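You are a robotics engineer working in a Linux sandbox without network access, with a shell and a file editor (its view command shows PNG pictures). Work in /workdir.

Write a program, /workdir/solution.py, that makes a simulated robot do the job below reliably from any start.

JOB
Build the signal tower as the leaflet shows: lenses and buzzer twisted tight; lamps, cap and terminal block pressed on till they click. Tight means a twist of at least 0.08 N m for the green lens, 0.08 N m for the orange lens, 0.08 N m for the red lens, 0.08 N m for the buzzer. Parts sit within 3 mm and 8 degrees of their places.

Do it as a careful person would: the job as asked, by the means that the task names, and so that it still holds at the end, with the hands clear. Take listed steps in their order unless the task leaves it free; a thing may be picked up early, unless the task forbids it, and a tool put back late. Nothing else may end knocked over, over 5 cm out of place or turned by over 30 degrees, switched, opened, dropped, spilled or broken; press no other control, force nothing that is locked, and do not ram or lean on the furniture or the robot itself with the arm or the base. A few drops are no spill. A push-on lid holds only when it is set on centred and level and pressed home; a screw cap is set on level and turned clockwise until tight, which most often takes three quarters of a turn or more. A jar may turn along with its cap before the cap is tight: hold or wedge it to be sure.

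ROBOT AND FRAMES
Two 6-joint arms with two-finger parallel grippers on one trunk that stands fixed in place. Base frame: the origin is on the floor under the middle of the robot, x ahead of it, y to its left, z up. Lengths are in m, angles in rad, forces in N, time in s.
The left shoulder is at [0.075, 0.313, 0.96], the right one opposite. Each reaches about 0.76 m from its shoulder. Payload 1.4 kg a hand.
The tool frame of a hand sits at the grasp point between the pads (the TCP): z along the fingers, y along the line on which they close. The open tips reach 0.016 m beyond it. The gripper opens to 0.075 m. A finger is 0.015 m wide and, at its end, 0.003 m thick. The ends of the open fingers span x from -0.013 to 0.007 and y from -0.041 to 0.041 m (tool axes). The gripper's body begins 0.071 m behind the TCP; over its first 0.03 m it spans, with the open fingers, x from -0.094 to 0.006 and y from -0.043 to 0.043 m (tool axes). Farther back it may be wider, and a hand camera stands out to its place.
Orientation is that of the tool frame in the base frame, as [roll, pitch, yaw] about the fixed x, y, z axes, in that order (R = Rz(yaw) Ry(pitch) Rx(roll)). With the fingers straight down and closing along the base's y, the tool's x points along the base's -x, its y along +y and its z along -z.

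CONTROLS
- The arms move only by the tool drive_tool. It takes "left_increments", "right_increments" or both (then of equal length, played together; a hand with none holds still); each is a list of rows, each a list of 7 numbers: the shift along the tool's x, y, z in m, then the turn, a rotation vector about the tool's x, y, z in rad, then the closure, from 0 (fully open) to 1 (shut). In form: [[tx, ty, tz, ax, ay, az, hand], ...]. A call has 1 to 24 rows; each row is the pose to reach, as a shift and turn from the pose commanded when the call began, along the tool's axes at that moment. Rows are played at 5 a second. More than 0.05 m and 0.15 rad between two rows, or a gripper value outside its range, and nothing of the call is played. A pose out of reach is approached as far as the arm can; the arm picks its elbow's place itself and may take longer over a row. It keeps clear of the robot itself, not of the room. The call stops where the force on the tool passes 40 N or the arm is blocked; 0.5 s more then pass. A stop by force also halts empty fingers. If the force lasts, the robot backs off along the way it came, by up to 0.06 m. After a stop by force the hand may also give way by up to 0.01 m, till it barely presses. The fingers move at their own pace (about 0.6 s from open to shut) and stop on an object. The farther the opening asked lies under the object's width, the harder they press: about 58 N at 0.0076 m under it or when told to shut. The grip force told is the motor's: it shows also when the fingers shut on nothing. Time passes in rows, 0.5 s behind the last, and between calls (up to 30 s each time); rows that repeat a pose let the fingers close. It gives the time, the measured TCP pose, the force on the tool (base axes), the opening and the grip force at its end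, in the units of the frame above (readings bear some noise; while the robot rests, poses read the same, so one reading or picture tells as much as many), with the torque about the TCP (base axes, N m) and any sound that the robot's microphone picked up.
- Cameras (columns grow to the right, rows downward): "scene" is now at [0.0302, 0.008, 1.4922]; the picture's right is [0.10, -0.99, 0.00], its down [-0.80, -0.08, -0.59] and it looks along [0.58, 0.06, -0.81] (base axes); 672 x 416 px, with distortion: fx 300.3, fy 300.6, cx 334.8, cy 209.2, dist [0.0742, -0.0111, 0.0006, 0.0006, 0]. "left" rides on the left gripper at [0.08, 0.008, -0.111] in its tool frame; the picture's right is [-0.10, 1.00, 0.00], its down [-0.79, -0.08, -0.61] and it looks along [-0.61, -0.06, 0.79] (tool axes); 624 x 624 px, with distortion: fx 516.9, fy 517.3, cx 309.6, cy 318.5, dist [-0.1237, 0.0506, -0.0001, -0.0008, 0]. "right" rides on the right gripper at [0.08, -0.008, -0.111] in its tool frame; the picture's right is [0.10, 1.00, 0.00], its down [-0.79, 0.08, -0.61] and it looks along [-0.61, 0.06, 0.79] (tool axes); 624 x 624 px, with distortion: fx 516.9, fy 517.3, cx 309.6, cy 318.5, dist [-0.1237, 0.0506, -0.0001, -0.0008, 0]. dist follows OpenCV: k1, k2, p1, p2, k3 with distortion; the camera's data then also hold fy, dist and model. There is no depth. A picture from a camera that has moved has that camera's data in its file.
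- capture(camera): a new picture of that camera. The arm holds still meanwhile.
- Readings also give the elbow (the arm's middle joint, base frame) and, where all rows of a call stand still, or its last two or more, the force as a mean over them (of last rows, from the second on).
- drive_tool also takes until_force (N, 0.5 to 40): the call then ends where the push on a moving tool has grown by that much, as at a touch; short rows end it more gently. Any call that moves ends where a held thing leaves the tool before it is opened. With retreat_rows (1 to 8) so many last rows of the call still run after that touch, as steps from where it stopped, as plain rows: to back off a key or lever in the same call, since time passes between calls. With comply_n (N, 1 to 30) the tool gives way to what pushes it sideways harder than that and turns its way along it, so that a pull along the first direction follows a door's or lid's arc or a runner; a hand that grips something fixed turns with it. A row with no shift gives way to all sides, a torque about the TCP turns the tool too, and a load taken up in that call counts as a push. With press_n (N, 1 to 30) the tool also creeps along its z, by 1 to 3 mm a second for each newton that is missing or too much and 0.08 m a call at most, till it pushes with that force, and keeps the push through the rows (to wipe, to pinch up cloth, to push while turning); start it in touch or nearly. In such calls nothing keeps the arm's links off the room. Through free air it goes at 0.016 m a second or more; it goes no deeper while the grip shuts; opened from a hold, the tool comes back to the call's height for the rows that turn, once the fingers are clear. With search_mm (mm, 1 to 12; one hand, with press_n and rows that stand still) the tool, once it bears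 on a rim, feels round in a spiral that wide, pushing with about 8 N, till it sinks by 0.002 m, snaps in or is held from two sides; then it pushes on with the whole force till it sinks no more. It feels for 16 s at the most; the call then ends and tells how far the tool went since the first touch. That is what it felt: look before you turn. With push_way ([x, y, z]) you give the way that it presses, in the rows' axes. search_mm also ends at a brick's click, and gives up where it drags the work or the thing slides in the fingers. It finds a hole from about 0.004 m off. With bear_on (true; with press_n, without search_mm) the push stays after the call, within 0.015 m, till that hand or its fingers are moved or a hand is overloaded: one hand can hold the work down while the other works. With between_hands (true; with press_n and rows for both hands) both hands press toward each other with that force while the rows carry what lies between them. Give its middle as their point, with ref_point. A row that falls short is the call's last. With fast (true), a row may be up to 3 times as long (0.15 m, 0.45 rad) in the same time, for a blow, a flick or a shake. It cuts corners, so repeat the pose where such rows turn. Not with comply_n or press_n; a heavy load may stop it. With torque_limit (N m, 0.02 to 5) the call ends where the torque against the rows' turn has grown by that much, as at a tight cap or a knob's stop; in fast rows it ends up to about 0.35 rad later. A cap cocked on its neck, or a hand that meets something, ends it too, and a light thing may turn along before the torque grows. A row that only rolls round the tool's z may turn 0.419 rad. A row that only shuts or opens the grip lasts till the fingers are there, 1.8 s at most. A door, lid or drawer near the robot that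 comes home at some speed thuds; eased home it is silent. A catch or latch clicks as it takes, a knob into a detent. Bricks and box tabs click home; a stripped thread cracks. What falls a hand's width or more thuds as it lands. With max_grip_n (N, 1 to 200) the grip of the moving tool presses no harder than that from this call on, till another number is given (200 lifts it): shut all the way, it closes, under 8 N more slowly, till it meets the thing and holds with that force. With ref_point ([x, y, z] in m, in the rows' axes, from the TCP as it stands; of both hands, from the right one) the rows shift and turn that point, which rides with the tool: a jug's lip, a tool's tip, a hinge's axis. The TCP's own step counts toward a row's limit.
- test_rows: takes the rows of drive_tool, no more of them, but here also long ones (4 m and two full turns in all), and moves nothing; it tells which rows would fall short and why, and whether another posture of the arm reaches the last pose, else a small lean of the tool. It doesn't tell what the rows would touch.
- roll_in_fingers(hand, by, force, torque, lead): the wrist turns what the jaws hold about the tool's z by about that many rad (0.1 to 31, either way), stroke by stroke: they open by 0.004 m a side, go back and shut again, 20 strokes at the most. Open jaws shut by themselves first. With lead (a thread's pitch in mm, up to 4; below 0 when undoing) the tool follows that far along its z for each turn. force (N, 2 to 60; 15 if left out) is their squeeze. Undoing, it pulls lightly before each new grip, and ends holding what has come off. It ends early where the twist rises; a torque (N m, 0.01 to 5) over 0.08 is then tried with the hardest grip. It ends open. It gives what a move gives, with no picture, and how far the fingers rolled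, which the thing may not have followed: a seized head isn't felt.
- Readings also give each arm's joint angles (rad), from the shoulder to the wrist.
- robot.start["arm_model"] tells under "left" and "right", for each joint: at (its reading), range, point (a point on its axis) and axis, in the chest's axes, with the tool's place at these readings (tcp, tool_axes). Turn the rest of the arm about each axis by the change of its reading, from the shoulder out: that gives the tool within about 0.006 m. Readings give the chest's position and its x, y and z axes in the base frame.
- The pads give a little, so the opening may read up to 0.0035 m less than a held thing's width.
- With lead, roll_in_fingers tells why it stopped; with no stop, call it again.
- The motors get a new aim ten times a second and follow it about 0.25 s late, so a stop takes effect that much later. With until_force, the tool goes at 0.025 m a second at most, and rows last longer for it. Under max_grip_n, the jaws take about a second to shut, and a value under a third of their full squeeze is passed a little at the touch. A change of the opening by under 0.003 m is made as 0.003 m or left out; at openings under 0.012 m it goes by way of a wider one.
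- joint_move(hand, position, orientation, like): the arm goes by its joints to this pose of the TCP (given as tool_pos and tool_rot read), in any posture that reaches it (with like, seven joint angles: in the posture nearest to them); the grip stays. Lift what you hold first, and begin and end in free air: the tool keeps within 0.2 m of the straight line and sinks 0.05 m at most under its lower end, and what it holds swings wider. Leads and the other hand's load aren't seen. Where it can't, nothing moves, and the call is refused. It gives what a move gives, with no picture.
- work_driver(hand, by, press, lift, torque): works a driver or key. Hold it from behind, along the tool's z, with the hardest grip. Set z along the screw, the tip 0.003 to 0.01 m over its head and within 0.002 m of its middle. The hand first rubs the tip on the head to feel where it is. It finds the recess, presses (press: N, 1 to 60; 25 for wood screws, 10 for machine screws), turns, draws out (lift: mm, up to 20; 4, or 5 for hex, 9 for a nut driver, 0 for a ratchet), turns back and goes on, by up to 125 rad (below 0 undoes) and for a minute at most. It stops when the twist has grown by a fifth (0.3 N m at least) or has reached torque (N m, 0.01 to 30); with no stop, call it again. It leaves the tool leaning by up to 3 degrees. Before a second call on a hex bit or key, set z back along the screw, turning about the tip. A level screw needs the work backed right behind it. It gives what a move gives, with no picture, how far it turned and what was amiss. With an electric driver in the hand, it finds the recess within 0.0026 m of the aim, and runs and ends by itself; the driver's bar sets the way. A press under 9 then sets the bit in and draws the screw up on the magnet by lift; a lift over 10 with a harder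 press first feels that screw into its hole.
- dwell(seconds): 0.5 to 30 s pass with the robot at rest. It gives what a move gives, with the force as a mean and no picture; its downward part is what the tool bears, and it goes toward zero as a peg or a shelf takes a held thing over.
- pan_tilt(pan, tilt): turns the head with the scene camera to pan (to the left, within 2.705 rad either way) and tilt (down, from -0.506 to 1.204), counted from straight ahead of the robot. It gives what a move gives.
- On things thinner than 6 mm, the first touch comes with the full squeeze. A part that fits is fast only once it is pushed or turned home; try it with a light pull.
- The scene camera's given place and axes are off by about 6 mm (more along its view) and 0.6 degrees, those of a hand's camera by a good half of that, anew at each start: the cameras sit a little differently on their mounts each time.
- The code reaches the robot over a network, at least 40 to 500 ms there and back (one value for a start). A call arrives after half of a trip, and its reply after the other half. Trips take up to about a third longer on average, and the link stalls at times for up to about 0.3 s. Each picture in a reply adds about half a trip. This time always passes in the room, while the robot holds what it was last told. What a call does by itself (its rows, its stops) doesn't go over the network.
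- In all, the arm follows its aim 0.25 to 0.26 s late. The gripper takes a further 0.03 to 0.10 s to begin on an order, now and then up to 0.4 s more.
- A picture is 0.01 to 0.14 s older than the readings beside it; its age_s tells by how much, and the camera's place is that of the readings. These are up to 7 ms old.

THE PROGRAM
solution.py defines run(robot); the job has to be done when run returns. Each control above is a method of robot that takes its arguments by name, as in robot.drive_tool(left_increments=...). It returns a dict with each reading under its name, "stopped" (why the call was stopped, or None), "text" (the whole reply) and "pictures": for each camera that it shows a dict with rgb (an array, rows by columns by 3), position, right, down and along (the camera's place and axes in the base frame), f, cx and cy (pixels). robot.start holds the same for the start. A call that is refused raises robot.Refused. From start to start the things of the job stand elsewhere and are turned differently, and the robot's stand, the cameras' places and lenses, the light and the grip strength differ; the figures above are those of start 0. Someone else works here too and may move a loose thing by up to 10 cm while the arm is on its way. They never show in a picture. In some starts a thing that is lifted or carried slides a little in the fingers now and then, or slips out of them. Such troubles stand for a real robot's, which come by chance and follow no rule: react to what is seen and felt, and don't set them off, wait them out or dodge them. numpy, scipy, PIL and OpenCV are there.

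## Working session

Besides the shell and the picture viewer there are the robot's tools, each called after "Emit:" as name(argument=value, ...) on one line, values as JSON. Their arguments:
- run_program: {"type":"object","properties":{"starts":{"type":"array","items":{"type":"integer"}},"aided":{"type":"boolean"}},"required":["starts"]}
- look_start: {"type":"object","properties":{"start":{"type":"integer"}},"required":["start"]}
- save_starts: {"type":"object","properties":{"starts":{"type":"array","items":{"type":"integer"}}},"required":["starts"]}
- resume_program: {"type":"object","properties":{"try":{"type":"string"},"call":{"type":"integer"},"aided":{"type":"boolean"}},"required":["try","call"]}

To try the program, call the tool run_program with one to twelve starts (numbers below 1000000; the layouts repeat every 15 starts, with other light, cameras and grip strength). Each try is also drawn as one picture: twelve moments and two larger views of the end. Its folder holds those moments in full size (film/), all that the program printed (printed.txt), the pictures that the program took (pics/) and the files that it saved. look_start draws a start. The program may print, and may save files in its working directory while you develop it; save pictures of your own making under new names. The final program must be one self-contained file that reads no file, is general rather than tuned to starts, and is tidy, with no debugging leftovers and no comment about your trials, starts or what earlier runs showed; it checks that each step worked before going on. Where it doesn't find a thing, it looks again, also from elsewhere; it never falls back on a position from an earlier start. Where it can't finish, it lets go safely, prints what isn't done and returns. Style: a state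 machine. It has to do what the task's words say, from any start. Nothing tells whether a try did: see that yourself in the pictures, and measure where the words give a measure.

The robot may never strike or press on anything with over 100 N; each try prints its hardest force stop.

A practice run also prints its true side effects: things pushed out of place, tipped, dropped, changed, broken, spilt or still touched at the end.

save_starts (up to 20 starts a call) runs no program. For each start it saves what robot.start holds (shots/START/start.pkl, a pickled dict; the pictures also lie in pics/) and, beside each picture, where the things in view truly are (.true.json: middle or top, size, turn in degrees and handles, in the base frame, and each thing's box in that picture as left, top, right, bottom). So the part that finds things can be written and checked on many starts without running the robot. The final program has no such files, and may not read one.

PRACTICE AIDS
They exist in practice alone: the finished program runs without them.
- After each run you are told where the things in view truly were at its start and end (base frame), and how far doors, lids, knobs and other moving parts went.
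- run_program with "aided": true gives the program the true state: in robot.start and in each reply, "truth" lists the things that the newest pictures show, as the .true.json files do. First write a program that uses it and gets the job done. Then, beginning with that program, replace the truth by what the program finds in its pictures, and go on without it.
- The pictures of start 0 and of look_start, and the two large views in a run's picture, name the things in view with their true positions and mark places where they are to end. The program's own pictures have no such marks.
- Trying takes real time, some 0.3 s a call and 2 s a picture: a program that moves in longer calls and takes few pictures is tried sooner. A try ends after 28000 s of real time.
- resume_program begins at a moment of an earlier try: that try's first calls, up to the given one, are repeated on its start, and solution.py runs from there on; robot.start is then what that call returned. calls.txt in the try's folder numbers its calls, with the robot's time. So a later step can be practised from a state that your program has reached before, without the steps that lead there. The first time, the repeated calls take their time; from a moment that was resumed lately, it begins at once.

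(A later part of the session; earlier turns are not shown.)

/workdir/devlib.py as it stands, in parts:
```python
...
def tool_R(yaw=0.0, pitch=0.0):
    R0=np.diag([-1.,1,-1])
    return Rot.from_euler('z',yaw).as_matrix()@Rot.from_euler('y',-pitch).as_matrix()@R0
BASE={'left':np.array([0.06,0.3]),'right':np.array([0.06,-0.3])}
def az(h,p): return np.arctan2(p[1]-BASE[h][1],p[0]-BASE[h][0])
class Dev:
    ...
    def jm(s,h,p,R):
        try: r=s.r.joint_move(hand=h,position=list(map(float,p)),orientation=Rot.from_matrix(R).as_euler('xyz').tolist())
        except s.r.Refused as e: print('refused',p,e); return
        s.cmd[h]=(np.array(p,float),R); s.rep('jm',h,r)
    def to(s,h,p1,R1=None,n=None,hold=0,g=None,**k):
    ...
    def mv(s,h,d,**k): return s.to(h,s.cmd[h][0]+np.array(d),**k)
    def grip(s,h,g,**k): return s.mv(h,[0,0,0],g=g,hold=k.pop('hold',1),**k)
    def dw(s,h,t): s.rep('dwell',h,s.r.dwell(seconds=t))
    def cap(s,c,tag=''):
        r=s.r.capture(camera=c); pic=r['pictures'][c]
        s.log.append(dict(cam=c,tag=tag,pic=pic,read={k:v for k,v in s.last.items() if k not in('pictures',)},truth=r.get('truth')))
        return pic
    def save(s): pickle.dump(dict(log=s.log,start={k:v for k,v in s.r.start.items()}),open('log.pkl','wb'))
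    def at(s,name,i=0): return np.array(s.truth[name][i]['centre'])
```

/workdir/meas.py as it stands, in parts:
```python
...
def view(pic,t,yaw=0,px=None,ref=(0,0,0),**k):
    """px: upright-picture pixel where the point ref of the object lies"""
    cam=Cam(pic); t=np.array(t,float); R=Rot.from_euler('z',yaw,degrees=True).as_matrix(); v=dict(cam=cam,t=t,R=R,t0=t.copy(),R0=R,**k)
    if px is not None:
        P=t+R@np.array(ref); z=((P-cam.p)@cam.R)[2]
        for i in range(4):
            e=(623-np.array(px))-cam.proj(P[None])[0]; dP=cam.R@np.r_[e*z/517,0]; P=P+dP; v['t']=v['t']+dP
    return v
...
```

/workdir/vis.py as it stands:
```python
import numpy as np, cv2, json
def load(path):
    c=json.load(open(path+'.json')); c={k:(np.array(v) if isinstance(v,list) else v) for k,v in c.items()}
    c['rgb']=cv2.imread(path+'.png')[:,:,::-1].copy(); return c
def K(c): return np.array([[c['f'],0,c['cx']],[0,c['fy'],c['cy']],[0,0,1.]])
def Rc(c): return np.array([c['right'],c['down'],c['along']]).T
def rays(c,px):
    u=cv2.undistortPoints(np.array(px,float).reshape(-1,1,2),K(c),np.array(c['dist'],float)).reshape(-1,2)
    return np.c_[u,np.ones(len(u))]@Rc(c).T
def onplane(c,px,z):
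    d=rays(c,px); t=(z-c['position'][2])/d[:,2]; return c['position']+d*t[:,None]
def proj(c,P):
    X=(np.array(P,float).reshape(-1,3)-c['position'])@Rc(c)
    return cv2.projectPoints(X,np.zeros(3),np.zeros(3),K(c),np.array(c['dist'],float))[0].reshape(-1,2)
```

View /workdir/tmp/a.png

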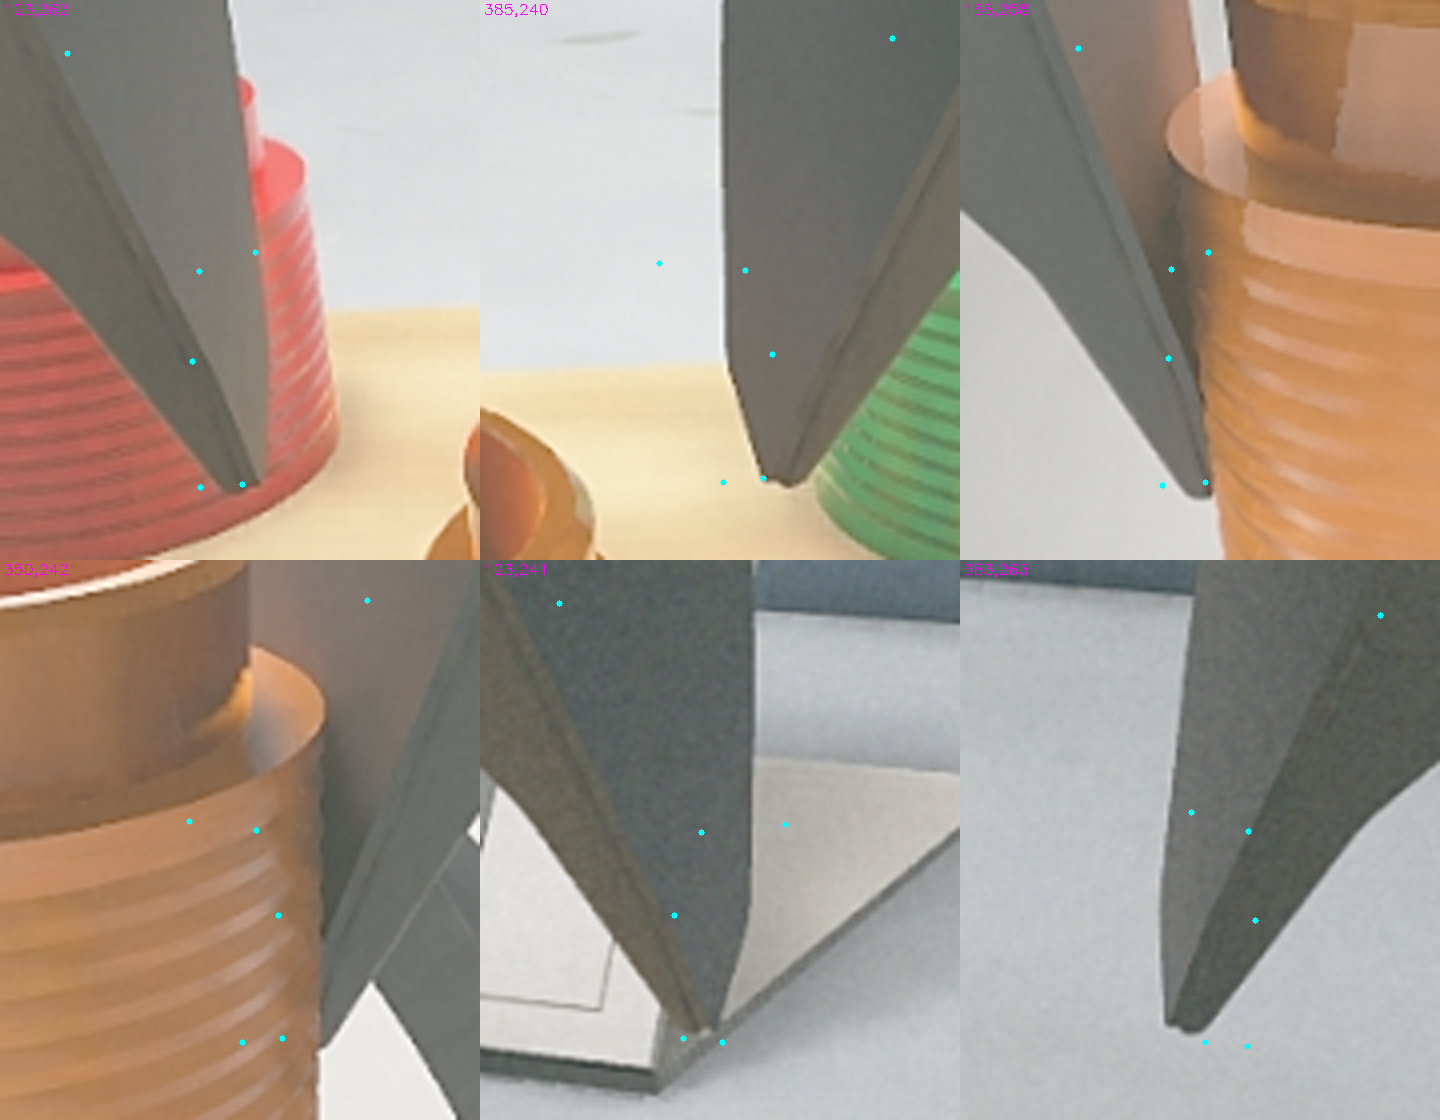

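```bash
cd /workdir; mkdir -p src; cat > src/a_head.py <<'EOF'
"""Builds the signal tower of the leaflet with two arms, guided by the hand cameras."""
import itertools
from dataclasses import dataclass, field

import cv2
import numpy as np
from numpy.lib.stride_tricks import sliding_window_view
from scipy.spatial.transform import Rotation

MM = 0.001
UP = np.array([0.0, 0.0, 1.0])


# ---------------------------------------------------------------- poses (4 x 4 matrices)

def pose(position=(0, 0, 0), axes=None):
    matrix = np.eye(4)
    matrix[:3, 3] = position
    if axes is not None:
        matrix[:3, :3] = axes
    return matrix


def turn(vector):
    return Rotation.from_rotvec(vector).as_matrix()


def turn_vector(axes):
    return Rotation.from_matrix(axes).as_rotvec()


def inverse(matrix):
    return pose(-matrix[:3, :3].T @ matrix[:3, 3], matrix[:3, :3].T)


def carry(matrix, points):
    return np.asarray(points) @ matrix[:3, :3].T + matrix[:3, 3]


def nudged(matrix, shift=(0, 0, 0), rotation=(0, 0, 0)):
    """The pose shifted and turned about its own origin, both along the outer axes."""
    return pose(matrix[:3, 3] + shift, turn(rotation) @ matrix[:3, :3])


def difference(goal, start):
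    """The shift and turn, as six numbers, that nudge start to goal."""
    return np.r_[goal[:3, 3] - start[:3, 3], turn_vector(goal[:3, :3] @ start[:3, :3].T)]


def unit(vector):
    return vector / (np.linalg.norm(vector, axis=-1, keepdims=True) + 1e-12)


def wrap(angle, period=2 * np.pi):
    return (angle + period / 2) % period - period / 2


def tilt_between(a, b):
    return float(np.arccos(np.clip(a @ b, -1, 1)))


def yaw_of(matrix):
    return float(np.arctan2(matrix[1, 0], matrix[0, 0]))


def upright(position, yaw=0.0):
    return pose(position, turn(UP * yaw))


def tool_axes(heading, pitch):
    """Fingers down, leaning toward the heading by pitch, and closing level across it."""
    return turn(UP * heading) @ turn([0, -pitch, 0]) @ np.diag([-1.0, 1.0, -1.0])

EOF
cat > src/b_shape.py <<'EOF'

# ---------------------------------------------------------------- shapes of the parts

@dataclass
class Shape:
    """Edges that a camera can see, and the solids that hide them, in a thing's own frame.

    A profile is a list of (radius, height, weight) rows, from the top outward and down. Its
    corners count in full where they form an outline, and by their weight elsewhere.
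    """
    profiles: list = field(default_factory=list)
    lines: list = field(default_factory=list)     # (from, to, weight)
    tubes: list = field(default_factory=list)     # (inner radius, outer radius, bottom, top)
    blocks: list = field(default_factory=list)    # convex solids, as (normals, offsets)

    def __add__(self, other):
        return Shape(self.profiles + other.profiles, self.lines + other.lines,
                     self.tubes + other.tubes, self.blocks + other.blocks)

    def raised(self, height):
        lift = UP * height
        return Shape([rows + [0, height, 0] for rows in self.profiles],
                     [(a + lift, b + lift, weight) for a, b, weight in self.lines],
                     [(a, b, low + height, high + height) for a, b, low, high in self.tubes],
                     [(normals, offsets + normals @ lift) for normals, offsets in self.blocks])

    def edges(self, eye, spacing):
        """Points, directions and weights along the edges that show from the eye."""
        found = [edge for rows in self.profiles for edge in profile_edges(rows, eye, spacing)]
        found += [line_edge(a, b, weight, spacing) for a, b, weight in self.lines]
        points, along, weights = (np.concatenate(column) for column in zip(*found))
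        seen = (weights > 0) & ~self.hides(points, eye)
        return points[seen], along[seen], weights[seen]

    def hides(self, points, eye, margin=-0.3 * MM):
        """Which of the points lie behind the solids, grown by the margin."""
        ray = eye - points + 1e-9
        hidden = np.zeros(len(points), bool)
        level = (ray[:, :2] ** 2).sum(1)
        nearest = -(points[:, :2] * ray[:, :2]).sum(1) / level
        miss = (points[:, :2] ** 2).sum(1) / level - nearest ** 2
        for inner, outer, low, high in self.tubes:
            ends = (np.array([[low - margin], [high + margin]]) - points[:, 2]) / ray[:, 2]
            half = np.sqrt(np.maximum((outer + margin) ** 2 / level - miss, 0))
            enter = np.maximum(np.maximum(ends.min(0), nearest - half), 0)
            leave = np.minimum(np.minimum(ends.max(0), nearest + half), 1)
            bore = np.sqrt(np.maximum((inner - margin) ** 2 * (inner > 0) / level - miss, 0))
            hidden |= (enter < leave) & ((enter < nearest - bore) | (leave > nearest + bore))
        for normals, offsets in self.blocks:
            rate = ray @ normals.T
            cross = (offsets + margin - points @ normals.T) / rate
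            enter = np.where(rate < 0, cross, 0).max(1)
            hidden |= np.maximum(enter, 0) < np.where(rate > 0, cross, 1).min(1)
        return hidden


def line_edge(a, b, weight, spacing):
    count = max(2, int(np.linalg.norm(b - a) / spacing))
    share = np.linspace(0, 1, count + 2)[1:-1, None]
    return a + share * (b - a), np.tile(unit(b - a), (count, 1)), np.full(count, float(weight))


def profile_edges(rows, eye, spacing):
    away, bearing = np.hypot(*eye[:2]), np.arctan2(eye[1], eye[0])
    steps = np.diff(rows[:, :2], axis=0)
    normals = np.c_[-steps[:, 1], steps[:, 0]]
    for (radius, height, weight), before, after in zip(rows[1:], normals, normals[1:]):
        angle = np.linspace(0, 2 * np.pi, max(12, int(2 * np.pi * radius / spacing)), endpoint=False)
        toward = np.c_[away * np.cos(angle) - radius, np.full(len(angle), eye[2] - height)]
        facing = (toward @ before > 0).astype(int) + (toward @ after > 0)
        convex = before[0] * after[1] - before[1] * after[0] < 0
        out = np.c_[np.cos(angle + bearing), np.sin(angle + bearing), np.zeros(len(angle))]
        yield (radius * out + UP * height, np.cross(UP, out),
               np.choose(facing, [0.0, float(convex), weight]))
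    for (radius, top, _), (other, bottom, _) in zip(rows, rows[1:]):
        if radius == other and top - bottom > 2 * MM and away > radius:
            for angle in bearing + np.array([1, -1]) * np.arccos(radius / away):
                side = radius * np.array([np.cos(angle), np.sin(angle), 0])
                yield line_edge(side + UP * top, side + UP * bottom, 1, spacing * 0.6)


def turned(profile, tubes):
    """A round shape from millimetres."""
    return Shape([np.array(profile) * [MM, MM, 1]], tubes=[tuple(np.array(t) * MM) for t in tubes])


def cuboid(low, high, solid=True):
    """A box from millimetres; one that isn't solid is only the rim of an opening."""
    low, high = np.array(low) * MM, np.array(high) * MM
    corners = [np.array([x, y, 0]) for x, y in
               ((low[0], low[1]), (high[0], low[1]), (high[0], high[1]), (low[0], high[1]))]
    sides = list(zip(corners, corners[1:] + corners[:1]))
    lines = [(a + UP * high[2], b + UP * high[2], 1) for a, b in sides]
    if not solid:
        return Shape(lines=lines)
    lines += [(a + UP * low[2], b + UP * low[2], 0.7) for a, b in sides]
    lines += [(a + UP * low[2], a + UP * high[2], 1) for a in corners]
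    return Shape(lines=lines, blocks=[(np.vstack([np.eye(3), -np.eye(3)]), np.r_[high, -low])])


# Each part's origin is the middle of its top.
POST = turned([(4.2, -9, 0), (4.2, -1.2, 0.5), (5.4, 0, 0.3), (19.7, 0, 1), (22.2, 0, 0),
               (23.5, -1.3, 0), (23.5, -11, 0), (27.5, -11, 0), (28, -11.5, 0), (28, -35, 0),
               (32, -35, 0), (34, -37, 0), (34, -39, 0), (0, -39, 0)],
              [(4.2, 22.2, -11, -1.2), (5.4, 22.2, -1.5, 0), (4.2, 23.5, -11.5, -1.3),
               (0, 28, -36, -11.5), (0, 34, -39, -37)])
LENS = turned([(20, -20, 0), (20, 0, 0.7), (22.7, 0, 0), (23.6, -0.9, 0), (23.6, -10.8, 0.3),
               (28, -10.8, 0.2), (28, -43, 0), (24, -43, 0)],
              [(20, 22.7, -2, 0), (20, 23.6, -12, -0.9), (20, 28, -43, -10.8)])
LAMP = turned([(4.2, -9, 0), (4.2, -1.2, 0.4), (5.4, 0, 0.3), (6.8, 0, 0.6), (13, 0, 0.4),
               (13, -12, 0), (12.8, -12, 0), (12.8, -37, 0), (0, -37, 0)],
              [(5.4, 13, -12, 0), (4.2, 12.8, -10, -1.2), (0, 12.8, -37, -9)])
RING = turned([(26, -5, 0), (24.1, -5, 0), (24.1, 0, 0.1), (28, 0, 0.1), (28, -5, 0), (26, -5, 0)],
              [(24.1, 28, -5, 0)])
BUZZER = turned([(0, 0, 0), (22.2, 0, 0.2), (23.5, -1.3, 0.2), (23.5, -6, 0), (27.3, -6, 0),
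                 (28, -6.7, 0.2), (28, -32, 0), (0, -32, 0)],
                [(0, 22.2, -2, 0), (0, 23.5, -7, -1.3), (0, 28, -32, -6.7)])
CAP = turned([(0, 0, 0), (26.2, 0, 0.2), (28, -1.8, 0.2), (28, -14, 0), (0, -14, 0)],
             [(0, 26.2, -2, 0), (0, 28, -14, -1.8)])
BLOCK = cuboid((-17, -6.9, -17.8), (17, 6.9, 0))
TONGUE = cuboid((-14, -4, -26), (14, 4, -17.8))
HEADER = cuboid((-18.1, -8, -10), (18.1, 8, 0)) + cuboid((-14.5, -4.5, 0), (14.5, 4.5, 0), solid=False)

EOF
cat > src/c_see.py <<'EOF'

# ---------------------------------------------------------------- fitting shapes to pictures

class View:
    """A picture with its lens and the place of its camera."""
    BINS = 12

    def __init__(self, picture, place=None):
        if place is None:
            axes = np.column_stack([picture[name] for name in ("right", "down", "along")])
            place = pose(picture["position"], Rotation.from_matrix(axes).as_matrix())
        self.place = place
        self.focal = np.array([picture["f"], picture.get("fy", picture["f"])])
        self.centre = np.array([picture["cx"], picture["cy"]])
        self.distortion = np.array(picture.get("dist", np.zeros(5)), float)
        self.rgb = np.asarray(picture["rgb"])
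        self.image = cv2.GaussianBlur(self.rgb.astype(np.float32), (0, 0), 0.8)
        self.covers = []      # (shape, pose) of things that may hide what is looked for
        self._edge_maps = None

    @property
    def eye(self):
        return self.place[:3, 3]

    def project(self, points):
        local = (np.asarray(points) - self.eye) @ self.place[:3, :3]
        x, y = np.moveaxis(np.clip(local[..., :2] / np.maximum(local[..., 2:], 1e-3), -2, 2), -1, 0)
        k1, k2, p1, p2, k3 = self.distortion
        r2 = x * x + y * y
        gain = 1 + r2 * (k1 + r2 * (k2 + r2 * k3))
        return np.stack([x * gain + 2 * p1 * x * y + p2 * (r2 + 2 * x * x),
                         y * gain + 2 * p2 * x * y + p1 * (r2 + 2 * y * y)], -1) * self.focal + self.centre

    def inside(self, pixels, border=4):
        size = np.array(self.rgb.shape[1::-1])
        return ((pixels >= border) & (pixels <= size - 1 - border)).all(-1)

    def covered(self, points):
        hidden = np.zeros(len(points), bool)
        for shape, place in self.covers:
            back = inverse(place)
            hidden |= shape.hides(carry(back, points), carry(back, self.eye), 0.7 * MM)
        return hidden

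    def sample(self, pixels, image=None):
        pixels = np.atleast_2d(pixels).astype(np.float32)
        grid = pixels if pixels.ndim == 3 else pixels[None]
        values = cv2.remap(self.image if image is None else image, grid[..., 0], grid[..., 1],
                           cv2.INTER_LINEAR, borderMode=cv2.BORDER_REPLICATE)
        return values if pixels.ndim == 3 else values[0]

    def outline(self, shape, place, spacing):
        """The shape's visible edge points (own frame), their pixels, normals and weights."""
        points, along, weights = shape.edges(carry(inverse(place), self.eye), spacing)
        world = carry(place, points)
        pixels = self.project(world)
        tangent = unit(self.project(carry(place, points + 1e-4 * along)) - pixels)
        seen = self.inside(pixels) & ~self.covered(world)
        return points[seen], pixels[seen], (tangent[:, ::-1] * [1, -1])[seen], weights[seen]

    def edge_maps(self):
        """Edge strength for each direction, at half size and spread by a pixel or two."""
        if self._edge_maps is None:
            gx = cv2.Sobel(self.image, cv2.CV_32F, 1, 0, scale=1 / 8)
            gy = cv2.Sobel(self.image, cv2.CV_32F, 0, 1, scale=1 / 8)
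            xx, xy, yy = (cv2.GaussianBlur((a * b).sum(2), (0, 0), 0.8)
                          for a, b in ((gx, gx), (gx, gy), (gy, gy)))
            maps = []
            for angle in np.arange(self.BINS) * np.pi / self.BINS:
                c, s = float(np.cos(angle)), float(np.sin(angle))
                across = c * c * xx + 2 * c * s * xy + s * s * yy
                strength = saturate(np.sqrt(np.maximum(across - 8 * (xx + yy - across), 0)))
                maps.append(cv2.GaussianBlur(strength, (0, 0), 1.0)[::2, ::2])
            self._edge_maps = np.array(maps)
        return self._edge_maps

    def nearest_edges(self, pixels, normals, reach):
        """Along each normal: how far off the likeliest edge lies, and how strong it is."""
        steps = np.arange(-reach - 1, reach + 1.01, 0.5)
        line = pixels[:, None] + steps[:, None] * normals[:, None]
        side = (normals[:, ::-1] * [1, -1])[:, None]
        profile = sum(self.sample(line + k * side) for k in (-1.5, 0, 1.5)) / 3
        slope = np.linalg.norm(profile[:, 2:] - profile[:, :-2], axis=2)
        inner, steps = slope[:, 1:-1], steps[2:-2]
        peak = (inner >= slope[:, 2:]) & (inner > slope[:, :-2])
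        merit = peak * saturate(inner) * np.exp(-0.5 * (steps / (0.8 * reach)) ** 2)
        best, row = merit.argmax(1), np.arange(len(pixels))
        a, b, c = (slope[row, best + k] for k in range(3))
        offset = steps[best] + np.clip(0.25 * (a - c) / np.minimum(a - 2 * b + c, -1e-6), -0.5, 0.5)
        return offset, b * (merit.max(1) > 0)


def saturate(slope):
    return slope / (slope + 8.0)


@dataclass
class Fit:
    place: np.ndarray
    score: float       # mean edge strength under the outline
    support: float     # share of the outline that lies on an edge
    count: int


def sight_axes(view, point):
    """Unit vectors across (level), up and along the line of sight to a point."""
    along = unit(point - view.eye)
    across = unit(np.cross(along, UP))
    return across, np.cross(across, along), along


def candidates(view, shape, guess, shift, tilt, spin, keep):
    """The best placings of the shape near the guess, by a search over the edge maps."""
    distance = np.linalg.norm(guess[:3, 3] - view.eye)
    scale = view.focal[0] / distance
    across, up, along = sight_axes(view, guess[:3, 3])
    radius = int(np.ceil(shift * scale / 2))
    pad = radius + 40
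    windows = sliding_window_view(np.pad(view.edge_maps(), ((0, 0), (pad, pad), (pad, pad))),
                                  (2 * radius + 1,) * 2, axis=(1, 2))

    def grid(extent, step):
        count = int(np.ceil(extent / step - 0.3))
        return np.linspace(-extent, extent, 2 * count + 1) if count > 0 else [0.0]

    found = []
    for twist in grid(spin, 0.05):
        base = nudged(guess, rotation=guess[:3, 2] * twist)
        points, pixels, normals, weights = view.outline(shape, base, 9 / scale)
        if len(points) < 12:
            continue
        size = np.linalg.norm(pixels - pixels.mean(0), axis=1).max()
        bins = np.round(np.arctan2(normals[:, 1], normals[:, 0]) / np.pi * view.BINS).astype(int) % view.BINS
        for depth, nod, lean in itertools.product(grid(shift, 3 * distance / size),
                                                  grid(tilt, 4 / size), grid(tilt, 4 / size)):
            place = nudged(base, along * depth, across * nod + np.cross(UP, across) * lean)
            cells = np.round(view.project(carry(place, points)) / 2).astype(int) + pad - radius
            cells = np.clip(cells, 0, np.array(windows.shape[2:0:-1]) - 1)
            scores = np.tensordot(weights / weights.sum(), windows[bins, cells[:, 1], cells[:, 0]], 1)
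            row, column = np.unravel_index(scores.argmax(), scores.shape)
            found.append((scores[row, column], place, 2.0 * (np.array([column, row]) - radius)))
    chosen = []
    for _, place, offset in sorted(found, key=lambda item: -item[0])[:12 * keep]:
        origin = place[:3, 3]
        slopes = (view.project([origin + 1e-3 * across, origin + 1e-3 * up]) - view.project(origin)).T
        a, b = 1e-3 * np.linalg.solve(slopes, offset)
        place = nudged(place, a * across + b * up)
        weigh = np.array([1 / 0.0025] * 3 + [1 / 0.05] * 3)
        if all(np.linalg.norm(difference(place, other) * weigh) > 1 for other in chosen):
            chosen.append(place)
    return chosen[:keep]


def refine(view, shape, place, guess, spread, reaches=(4, 3, 2, 1.5, 1.5)):
    """Pulls the shape onto the picture's edges; spread is how far it may be from the guess."""
    spacing = 4 * np.linalg.norm(place[:3, 3] - view.eye) / view.focal[0]
    for reach in reaches:
        points, pixels, normals, weights = view.outline(shape, place, spacing)
        if len(points) < 20:
            return Fit(place, 0.0, 0.0, len(points))
        offsets, slopes = view.nearest_edges(pixels, normals, reach)
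        world = carry(place, points)
        pull = np.stack([((view.project(world + 1e-5 * axis) - pixels) * normals).sum(1) / 1e-5
                         for axis in np.eye(3)], 1)
        rates = np.hstack([pull, np.cross(world - place[:3, 3], pull)])
        own = np.kron(np.eye(2), place[:3, :3].T)
        prior = own.T @ np.diag(1 / np.square(spread)) @ own
        step = np.zeros(6)
        for _ in range(4):
            trust = weights * saturate(slopes) / (1 + ((rates @ step - offsets) / (0.3 * reach)) ** 2)
            step = np.linalg.solve(rates.T @ (trust[:, None] * rates) + prior,
                                   rates.T @ (trust * offsets) + prior @ difference(guess, place))
        place = nudged(place, step[:3], step[3:])
    close = np.exp(-0.5 * ((rates @ step - offsets) / 0.8) ** 2)
    return Fit(place, float(np.average(saturate(slopes) * close, weights=weights)),
               float(np.average((slopes > 2.5) & (close > 0.5), weights=weights)), len(points))


def locate(view, shape, guess, shift, tilt, spin=0.0, keep=5):
    """The best fit of the shape within about this shift, tilt and spin of the guess."""
    spread = np.array([shift / 2] * 3 + [tilt / 2 + 1e-4] * 2 + [spin / 2 + 1e-4])
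    starts = [guess] + candidates(view, shape, guess, shift, tilt, spin, keep)
    fits = [refine(view, shape, start, guess, spread) for start in starts]
    most = max(fit.count for fit in fits)
    return max(fits, key=lambda fit: fit.score * min(1.0, fit.count / (0.85 * most + 1)))

EOF
cat > dv.py <<'EOF'
"""dev helpers around the sources"""
import glob,pickle,json,sys,time
for _f in sorted(glob.glob('/workdir/src/*.py')): exec(compile(open(_f).read(),_f,'exec'))
np.set_printoptions(precision=2,suppress=True,linewidth=170)
from vis import load
def overlay(items,out='tmp/a.png',size=380,cols=5,gamma=0.7):
    """items: (view,[(shape,place)],label)"""
    ims=[]
    for v,things,label in items:
        px=[v.outline(s,p,1.5*MM)[1] for s,p in things]; allp=np.vstack(px+[v.project(things[0][1][:3,3])[None]])
        im=(255*(v.rgb[:,:,::-1]/255.)**gamma).astype('u1'); c=(allp.min(0)+allp.max(0))/2; h=np.ptp(allp,axis=0).max()/2+15; k=size/2/h
        if v.rgb.shape[0]==v.rgb.shape[1]: k=-k
        M=np.array([[k,0,size/2-k*c[0]],[0,k,size/2-k*c[1]]]); im=cv2.warpAffine(im,M,(size,size),flags=cv2.INTER_CUBIC)
        for p,col in zip(px,[(255,255,0),(255,0,255),(0,255,255)]*3):
            for q in p@M[:,:2].T+M[:,2]: cv2.circle(im,(int(q[0]*16),int(q[1]*16)),13,col,-1,cv2.LINE_AA,4)
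        cv2.putText(im,label,(3,14),0,0.45,(0,0,0),3); cv2.putText(im,label,(3,14),0,0.45,(255,255,255),1); ims.append(im)
    while len(ims)%cols and len(ims)>cols: ims.append(ims[0]*0)
    cv2.imwrite(out,np.vstack([np.hstack(ims[i:i+cols]) for i in range(0,len(ims),cols)]))
def show(d): return '%s mm %s deg'%(np.round(d[:3]*1e3,1),np.round(np.degrees(d[3:]),1))
EOF
cat > t1.py <<'EOF'
from dv import *
LOG=pickle.load(open('runs/005_start0/log.pkl','rb'))['log']
P=lambda i:LOG[i]['pic']; R3=lambda n:load('runs/003_start0/pics/'+n); R4=lambda n:load('runs/004_start0/pics/'+n)
cases=[(POST,[0.528,0.088,0.791],[R3('014_left'),R3('012_left'),R4('038_left'),R4('040_left')]),(LENS,[0.563,0.409,0.803],[P(7),R3('017_left'),P(8)]),(LAMP,[0.483,0.4,0.797],[P(1),P(2)]),
(RING,[0.44,-0.107,0.772],[P(19),P(20)]),(RING,[0.517,-0.088,0.772],[R3('034_right'),R3('030_right')]),(BUZZER,[0.6,-0.067,0.792],[R3('036_right'),P(23),P(24)]),(CAP,[0.643,-0.238,0.774],[R3('038_right'),P(29),P(30)]),(BLOCK,[0.461,-0.192,0.778],[P(13)])]
A=[];S=[]
for sh,t,pics in cases:
    for pic in pics:
        v=View(pic); g=upright(t,np.radians(-76)); t0=time.time(); f=locate(v,sh,g,0.015,0.1,0.1 if sh is BLOCK else 0)
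        print(show(difference(f.place,g)),'%.2f %.2f %d  %.2fs'%(f.score,f.support,f.count,time.time()-t0)); A.append((v,[(sh,f.place)],'')); S.append((pic,f.place))
overlay(A); pickle.dump(S,open('tmp/S.pkl','wb'))
EOF
python3 t1.py
```

```text
[-2.1 -3.3  1.1] mm [-1.3 -0.1 -0. ] deg 0.72 0.90 466  1.51s
[-3.5 -4.4  2.7] mm [-1.2  0.4 -0. ] deg 0.74 0.91 198  0.43s
[-2.  -2.5  1.2] mm [-1.  -0.2 -0. ] deg 0.74 0.95 377  1.17s
[-1.4 -1.9  0.6] mm [-0.7  0.3 -0. ] deg 0.66 0.91 513  2.42s
[-1.1 -1.6  0.1] mm [-0.2 -0.2  0. ] deg 0.67 0.93 541  1.96s
[-0.5 -6.   0.2] mm [-0.6 -0.4  0. ] deg 0.73 0.98 297  0.44s
[-1.2 -1.7 -0.1] mm [-0.2 -0.2 -0. ] deg 0.56 0.77 585  2.58s
[ 0.4 -2.  -0.5] mm [-0.6  1.4  0. ] deg 0.53 0.85 325  0.82s
[-0.6 -1.6 -0.2] mm [-1.2  1.4  0. ] deg 0.49 0.78 358  0.96s
[ 4.6  3.8 -4.5] mm [-0.7  0.6 -0. ] deg 0.49 0.65 399  0.63s
[ 4.6  3.7 -4.5] mm [-0.3  0.1 -0. ] deg 0.49 0.65 425  0.83s
[ 6.5 -0.8 -4.8] mm [-0.6  1.2 -0. ] deg 0.47 0.61 380  0.81s
[ 0.   2.2 -5.3] mm [0.  1.3 0. ] deg 0.66 0.82 235  0.40s
[ 6.6  0.1 -3.4] mm [-0.4  0.6  0. ] deg 0.58 0.93 421  0.72s
[ 6.5  1.7 -2.9] mm [-0.6  0.2 -0. ] deg 0.52 0.85 433  0.75s
[ 6.1  1.8 -2.6] mm [-0.6  0.6 -0. ] deg 0.53 0.83 448  1.00s
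[ 4.8  4.7 -3.1] mm [-0.6  0.9 -0. ] deg 0.59 0.93 313  0.67s
[ 5.2  1.2 -3. ] mm [-0.7  0.7  0. ] deg 0.56 0.90 314  0.78s
[ 6.1  1.6 -3. ] mm [-0.5  0.2 -0. ] deg 0.54 0.91 340  0.88s
[ 6.8  1.2 -5.5] mm [-0.7  0.8  1.6] deg 0.76 0.99 137  0.66s
```

View /workdir/tmp/a.png

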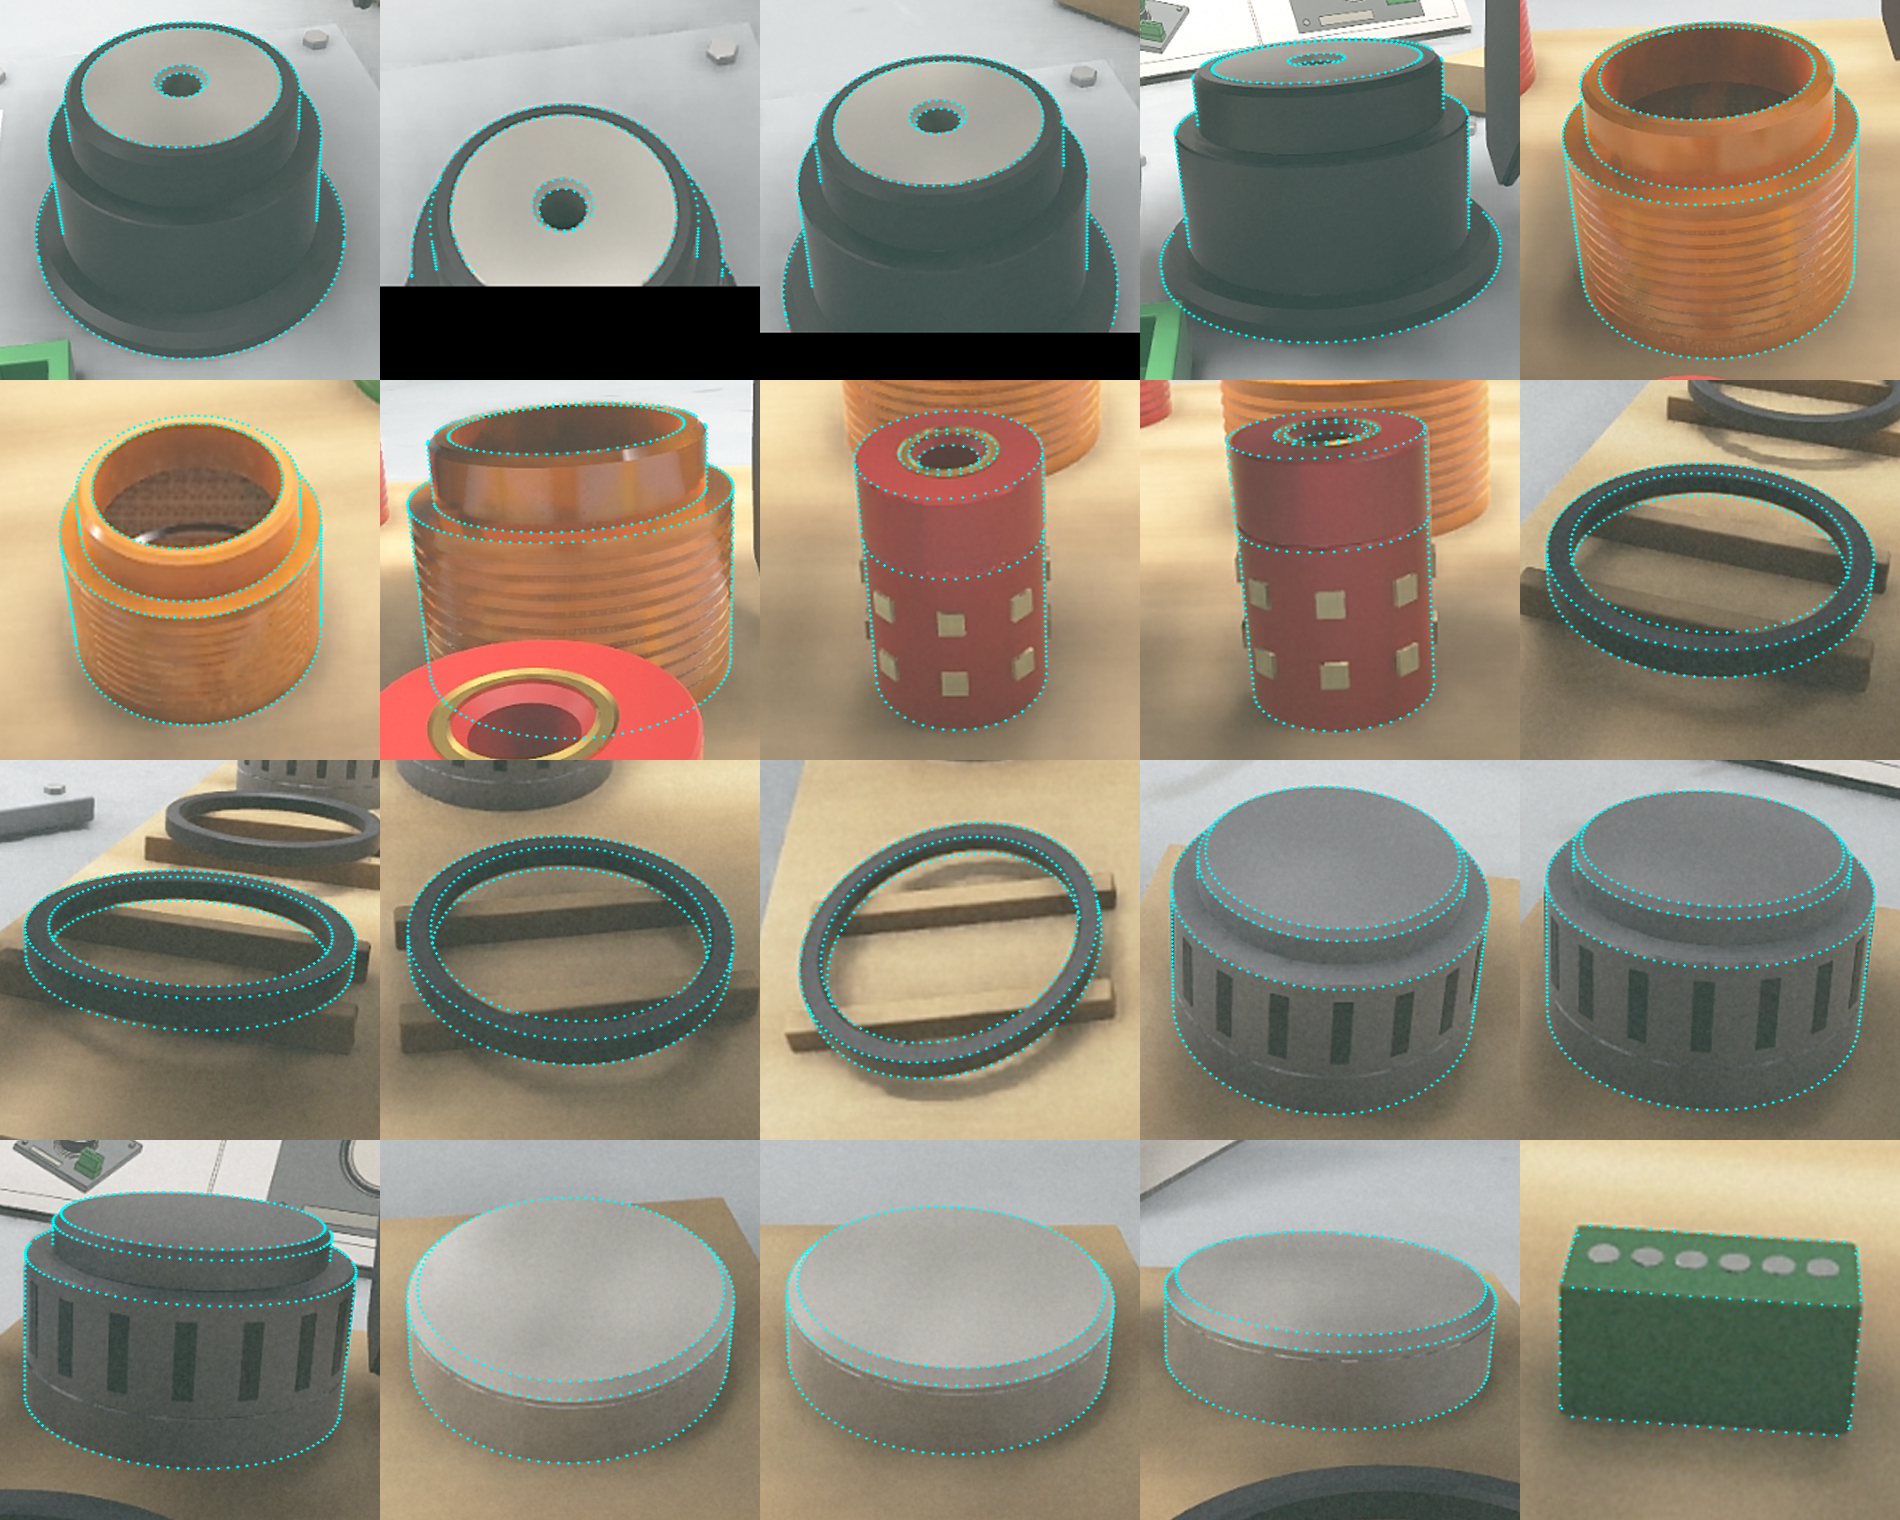

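```bash
cd /workdir; cat > exp.py <<'EOF'
def run(robot):
    d=Dev(robot); L,Rr='left','right'
    park={L:[0.25,0.48,0.98],Rr:[0.25,-0.48,0.98]}
    for h in(L,Rr): d.jm(h,park[h],tool_R(az(h,park[h]),0.3)); d.dw(h,0.5); d.cap(h,'park')
    d.cap('scene','scene')
    f=d.at('tower foot')
    for h in(L,Rr):
        a=az(h,f); far=np.linalg.norm(f[:2]-BASE[h]); pi=0.65 if far<0.6 else 0.8
        d.jm(h,[f[0],f[1],0.9],tool_R(a,pi+0.1))
        for dy,p,z in[(0,pi,0.835),(0.35,pi,0.835),(0.7,pi,0.835),(0.35,pi,0.835),(0,pi,0.835),(-0.35,pi,0.835),(-0.7,pi,0.835),(0,pi,0.835),(0,pi+0.25,0.85),(0,pi,0.86),(0,pi,0.82)]:
            d.to(h,[f[0],f[1],z],tool_R(a+dy,p),hold=3); d.cap(h,'tower foot')
        if h==L:
            d.grip(h,1,max_grip_n=30,hold=3); d.cap(h,'shut'); P=[]
            for z in[0.805,0.795,0.785,0.775,0.765,0.755,0.765,0.785,0.805,0.83]:
                r=d.to(h,[f[0]+0.0*np.cos(a),f[1],z],n=3,hold=3); P.append((d.cmd[h],{k:v for k,v in r.items() if k not in('pictures','truth')}))
                if z in(0.805,0.775,0.755): d.cap(h,'press')
            pickle.dump(P,open('press.pkl','wb')); d.grip(h,0)
        d.to(h,[f[0],f[1],0.9],tool_R(a,pi+0.1))
        for name in(['green lamp','orange lamp','green lens','red lens'] if h==L else ['buzzer','tower cap','terminal block']):
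            if name not in d.truth: continue
            p=d.at(name); top=d.truth[name][0]['foot_top_z'][1]
            d.to(h,[p[0],p[1],0.86],tool_R(az(h,p),0.65)); d.to(h,[p[0],p[1],top+0.025],hold=3); d.cap(h,name); d.mv(h,[0,0,0.04])
        d.jm(h,park[h],tool_R(az(h,park[h]),0.3))
    d.save()
EOF
cat devlib.py exp.py > solution.py
```

```text
(no output)
```

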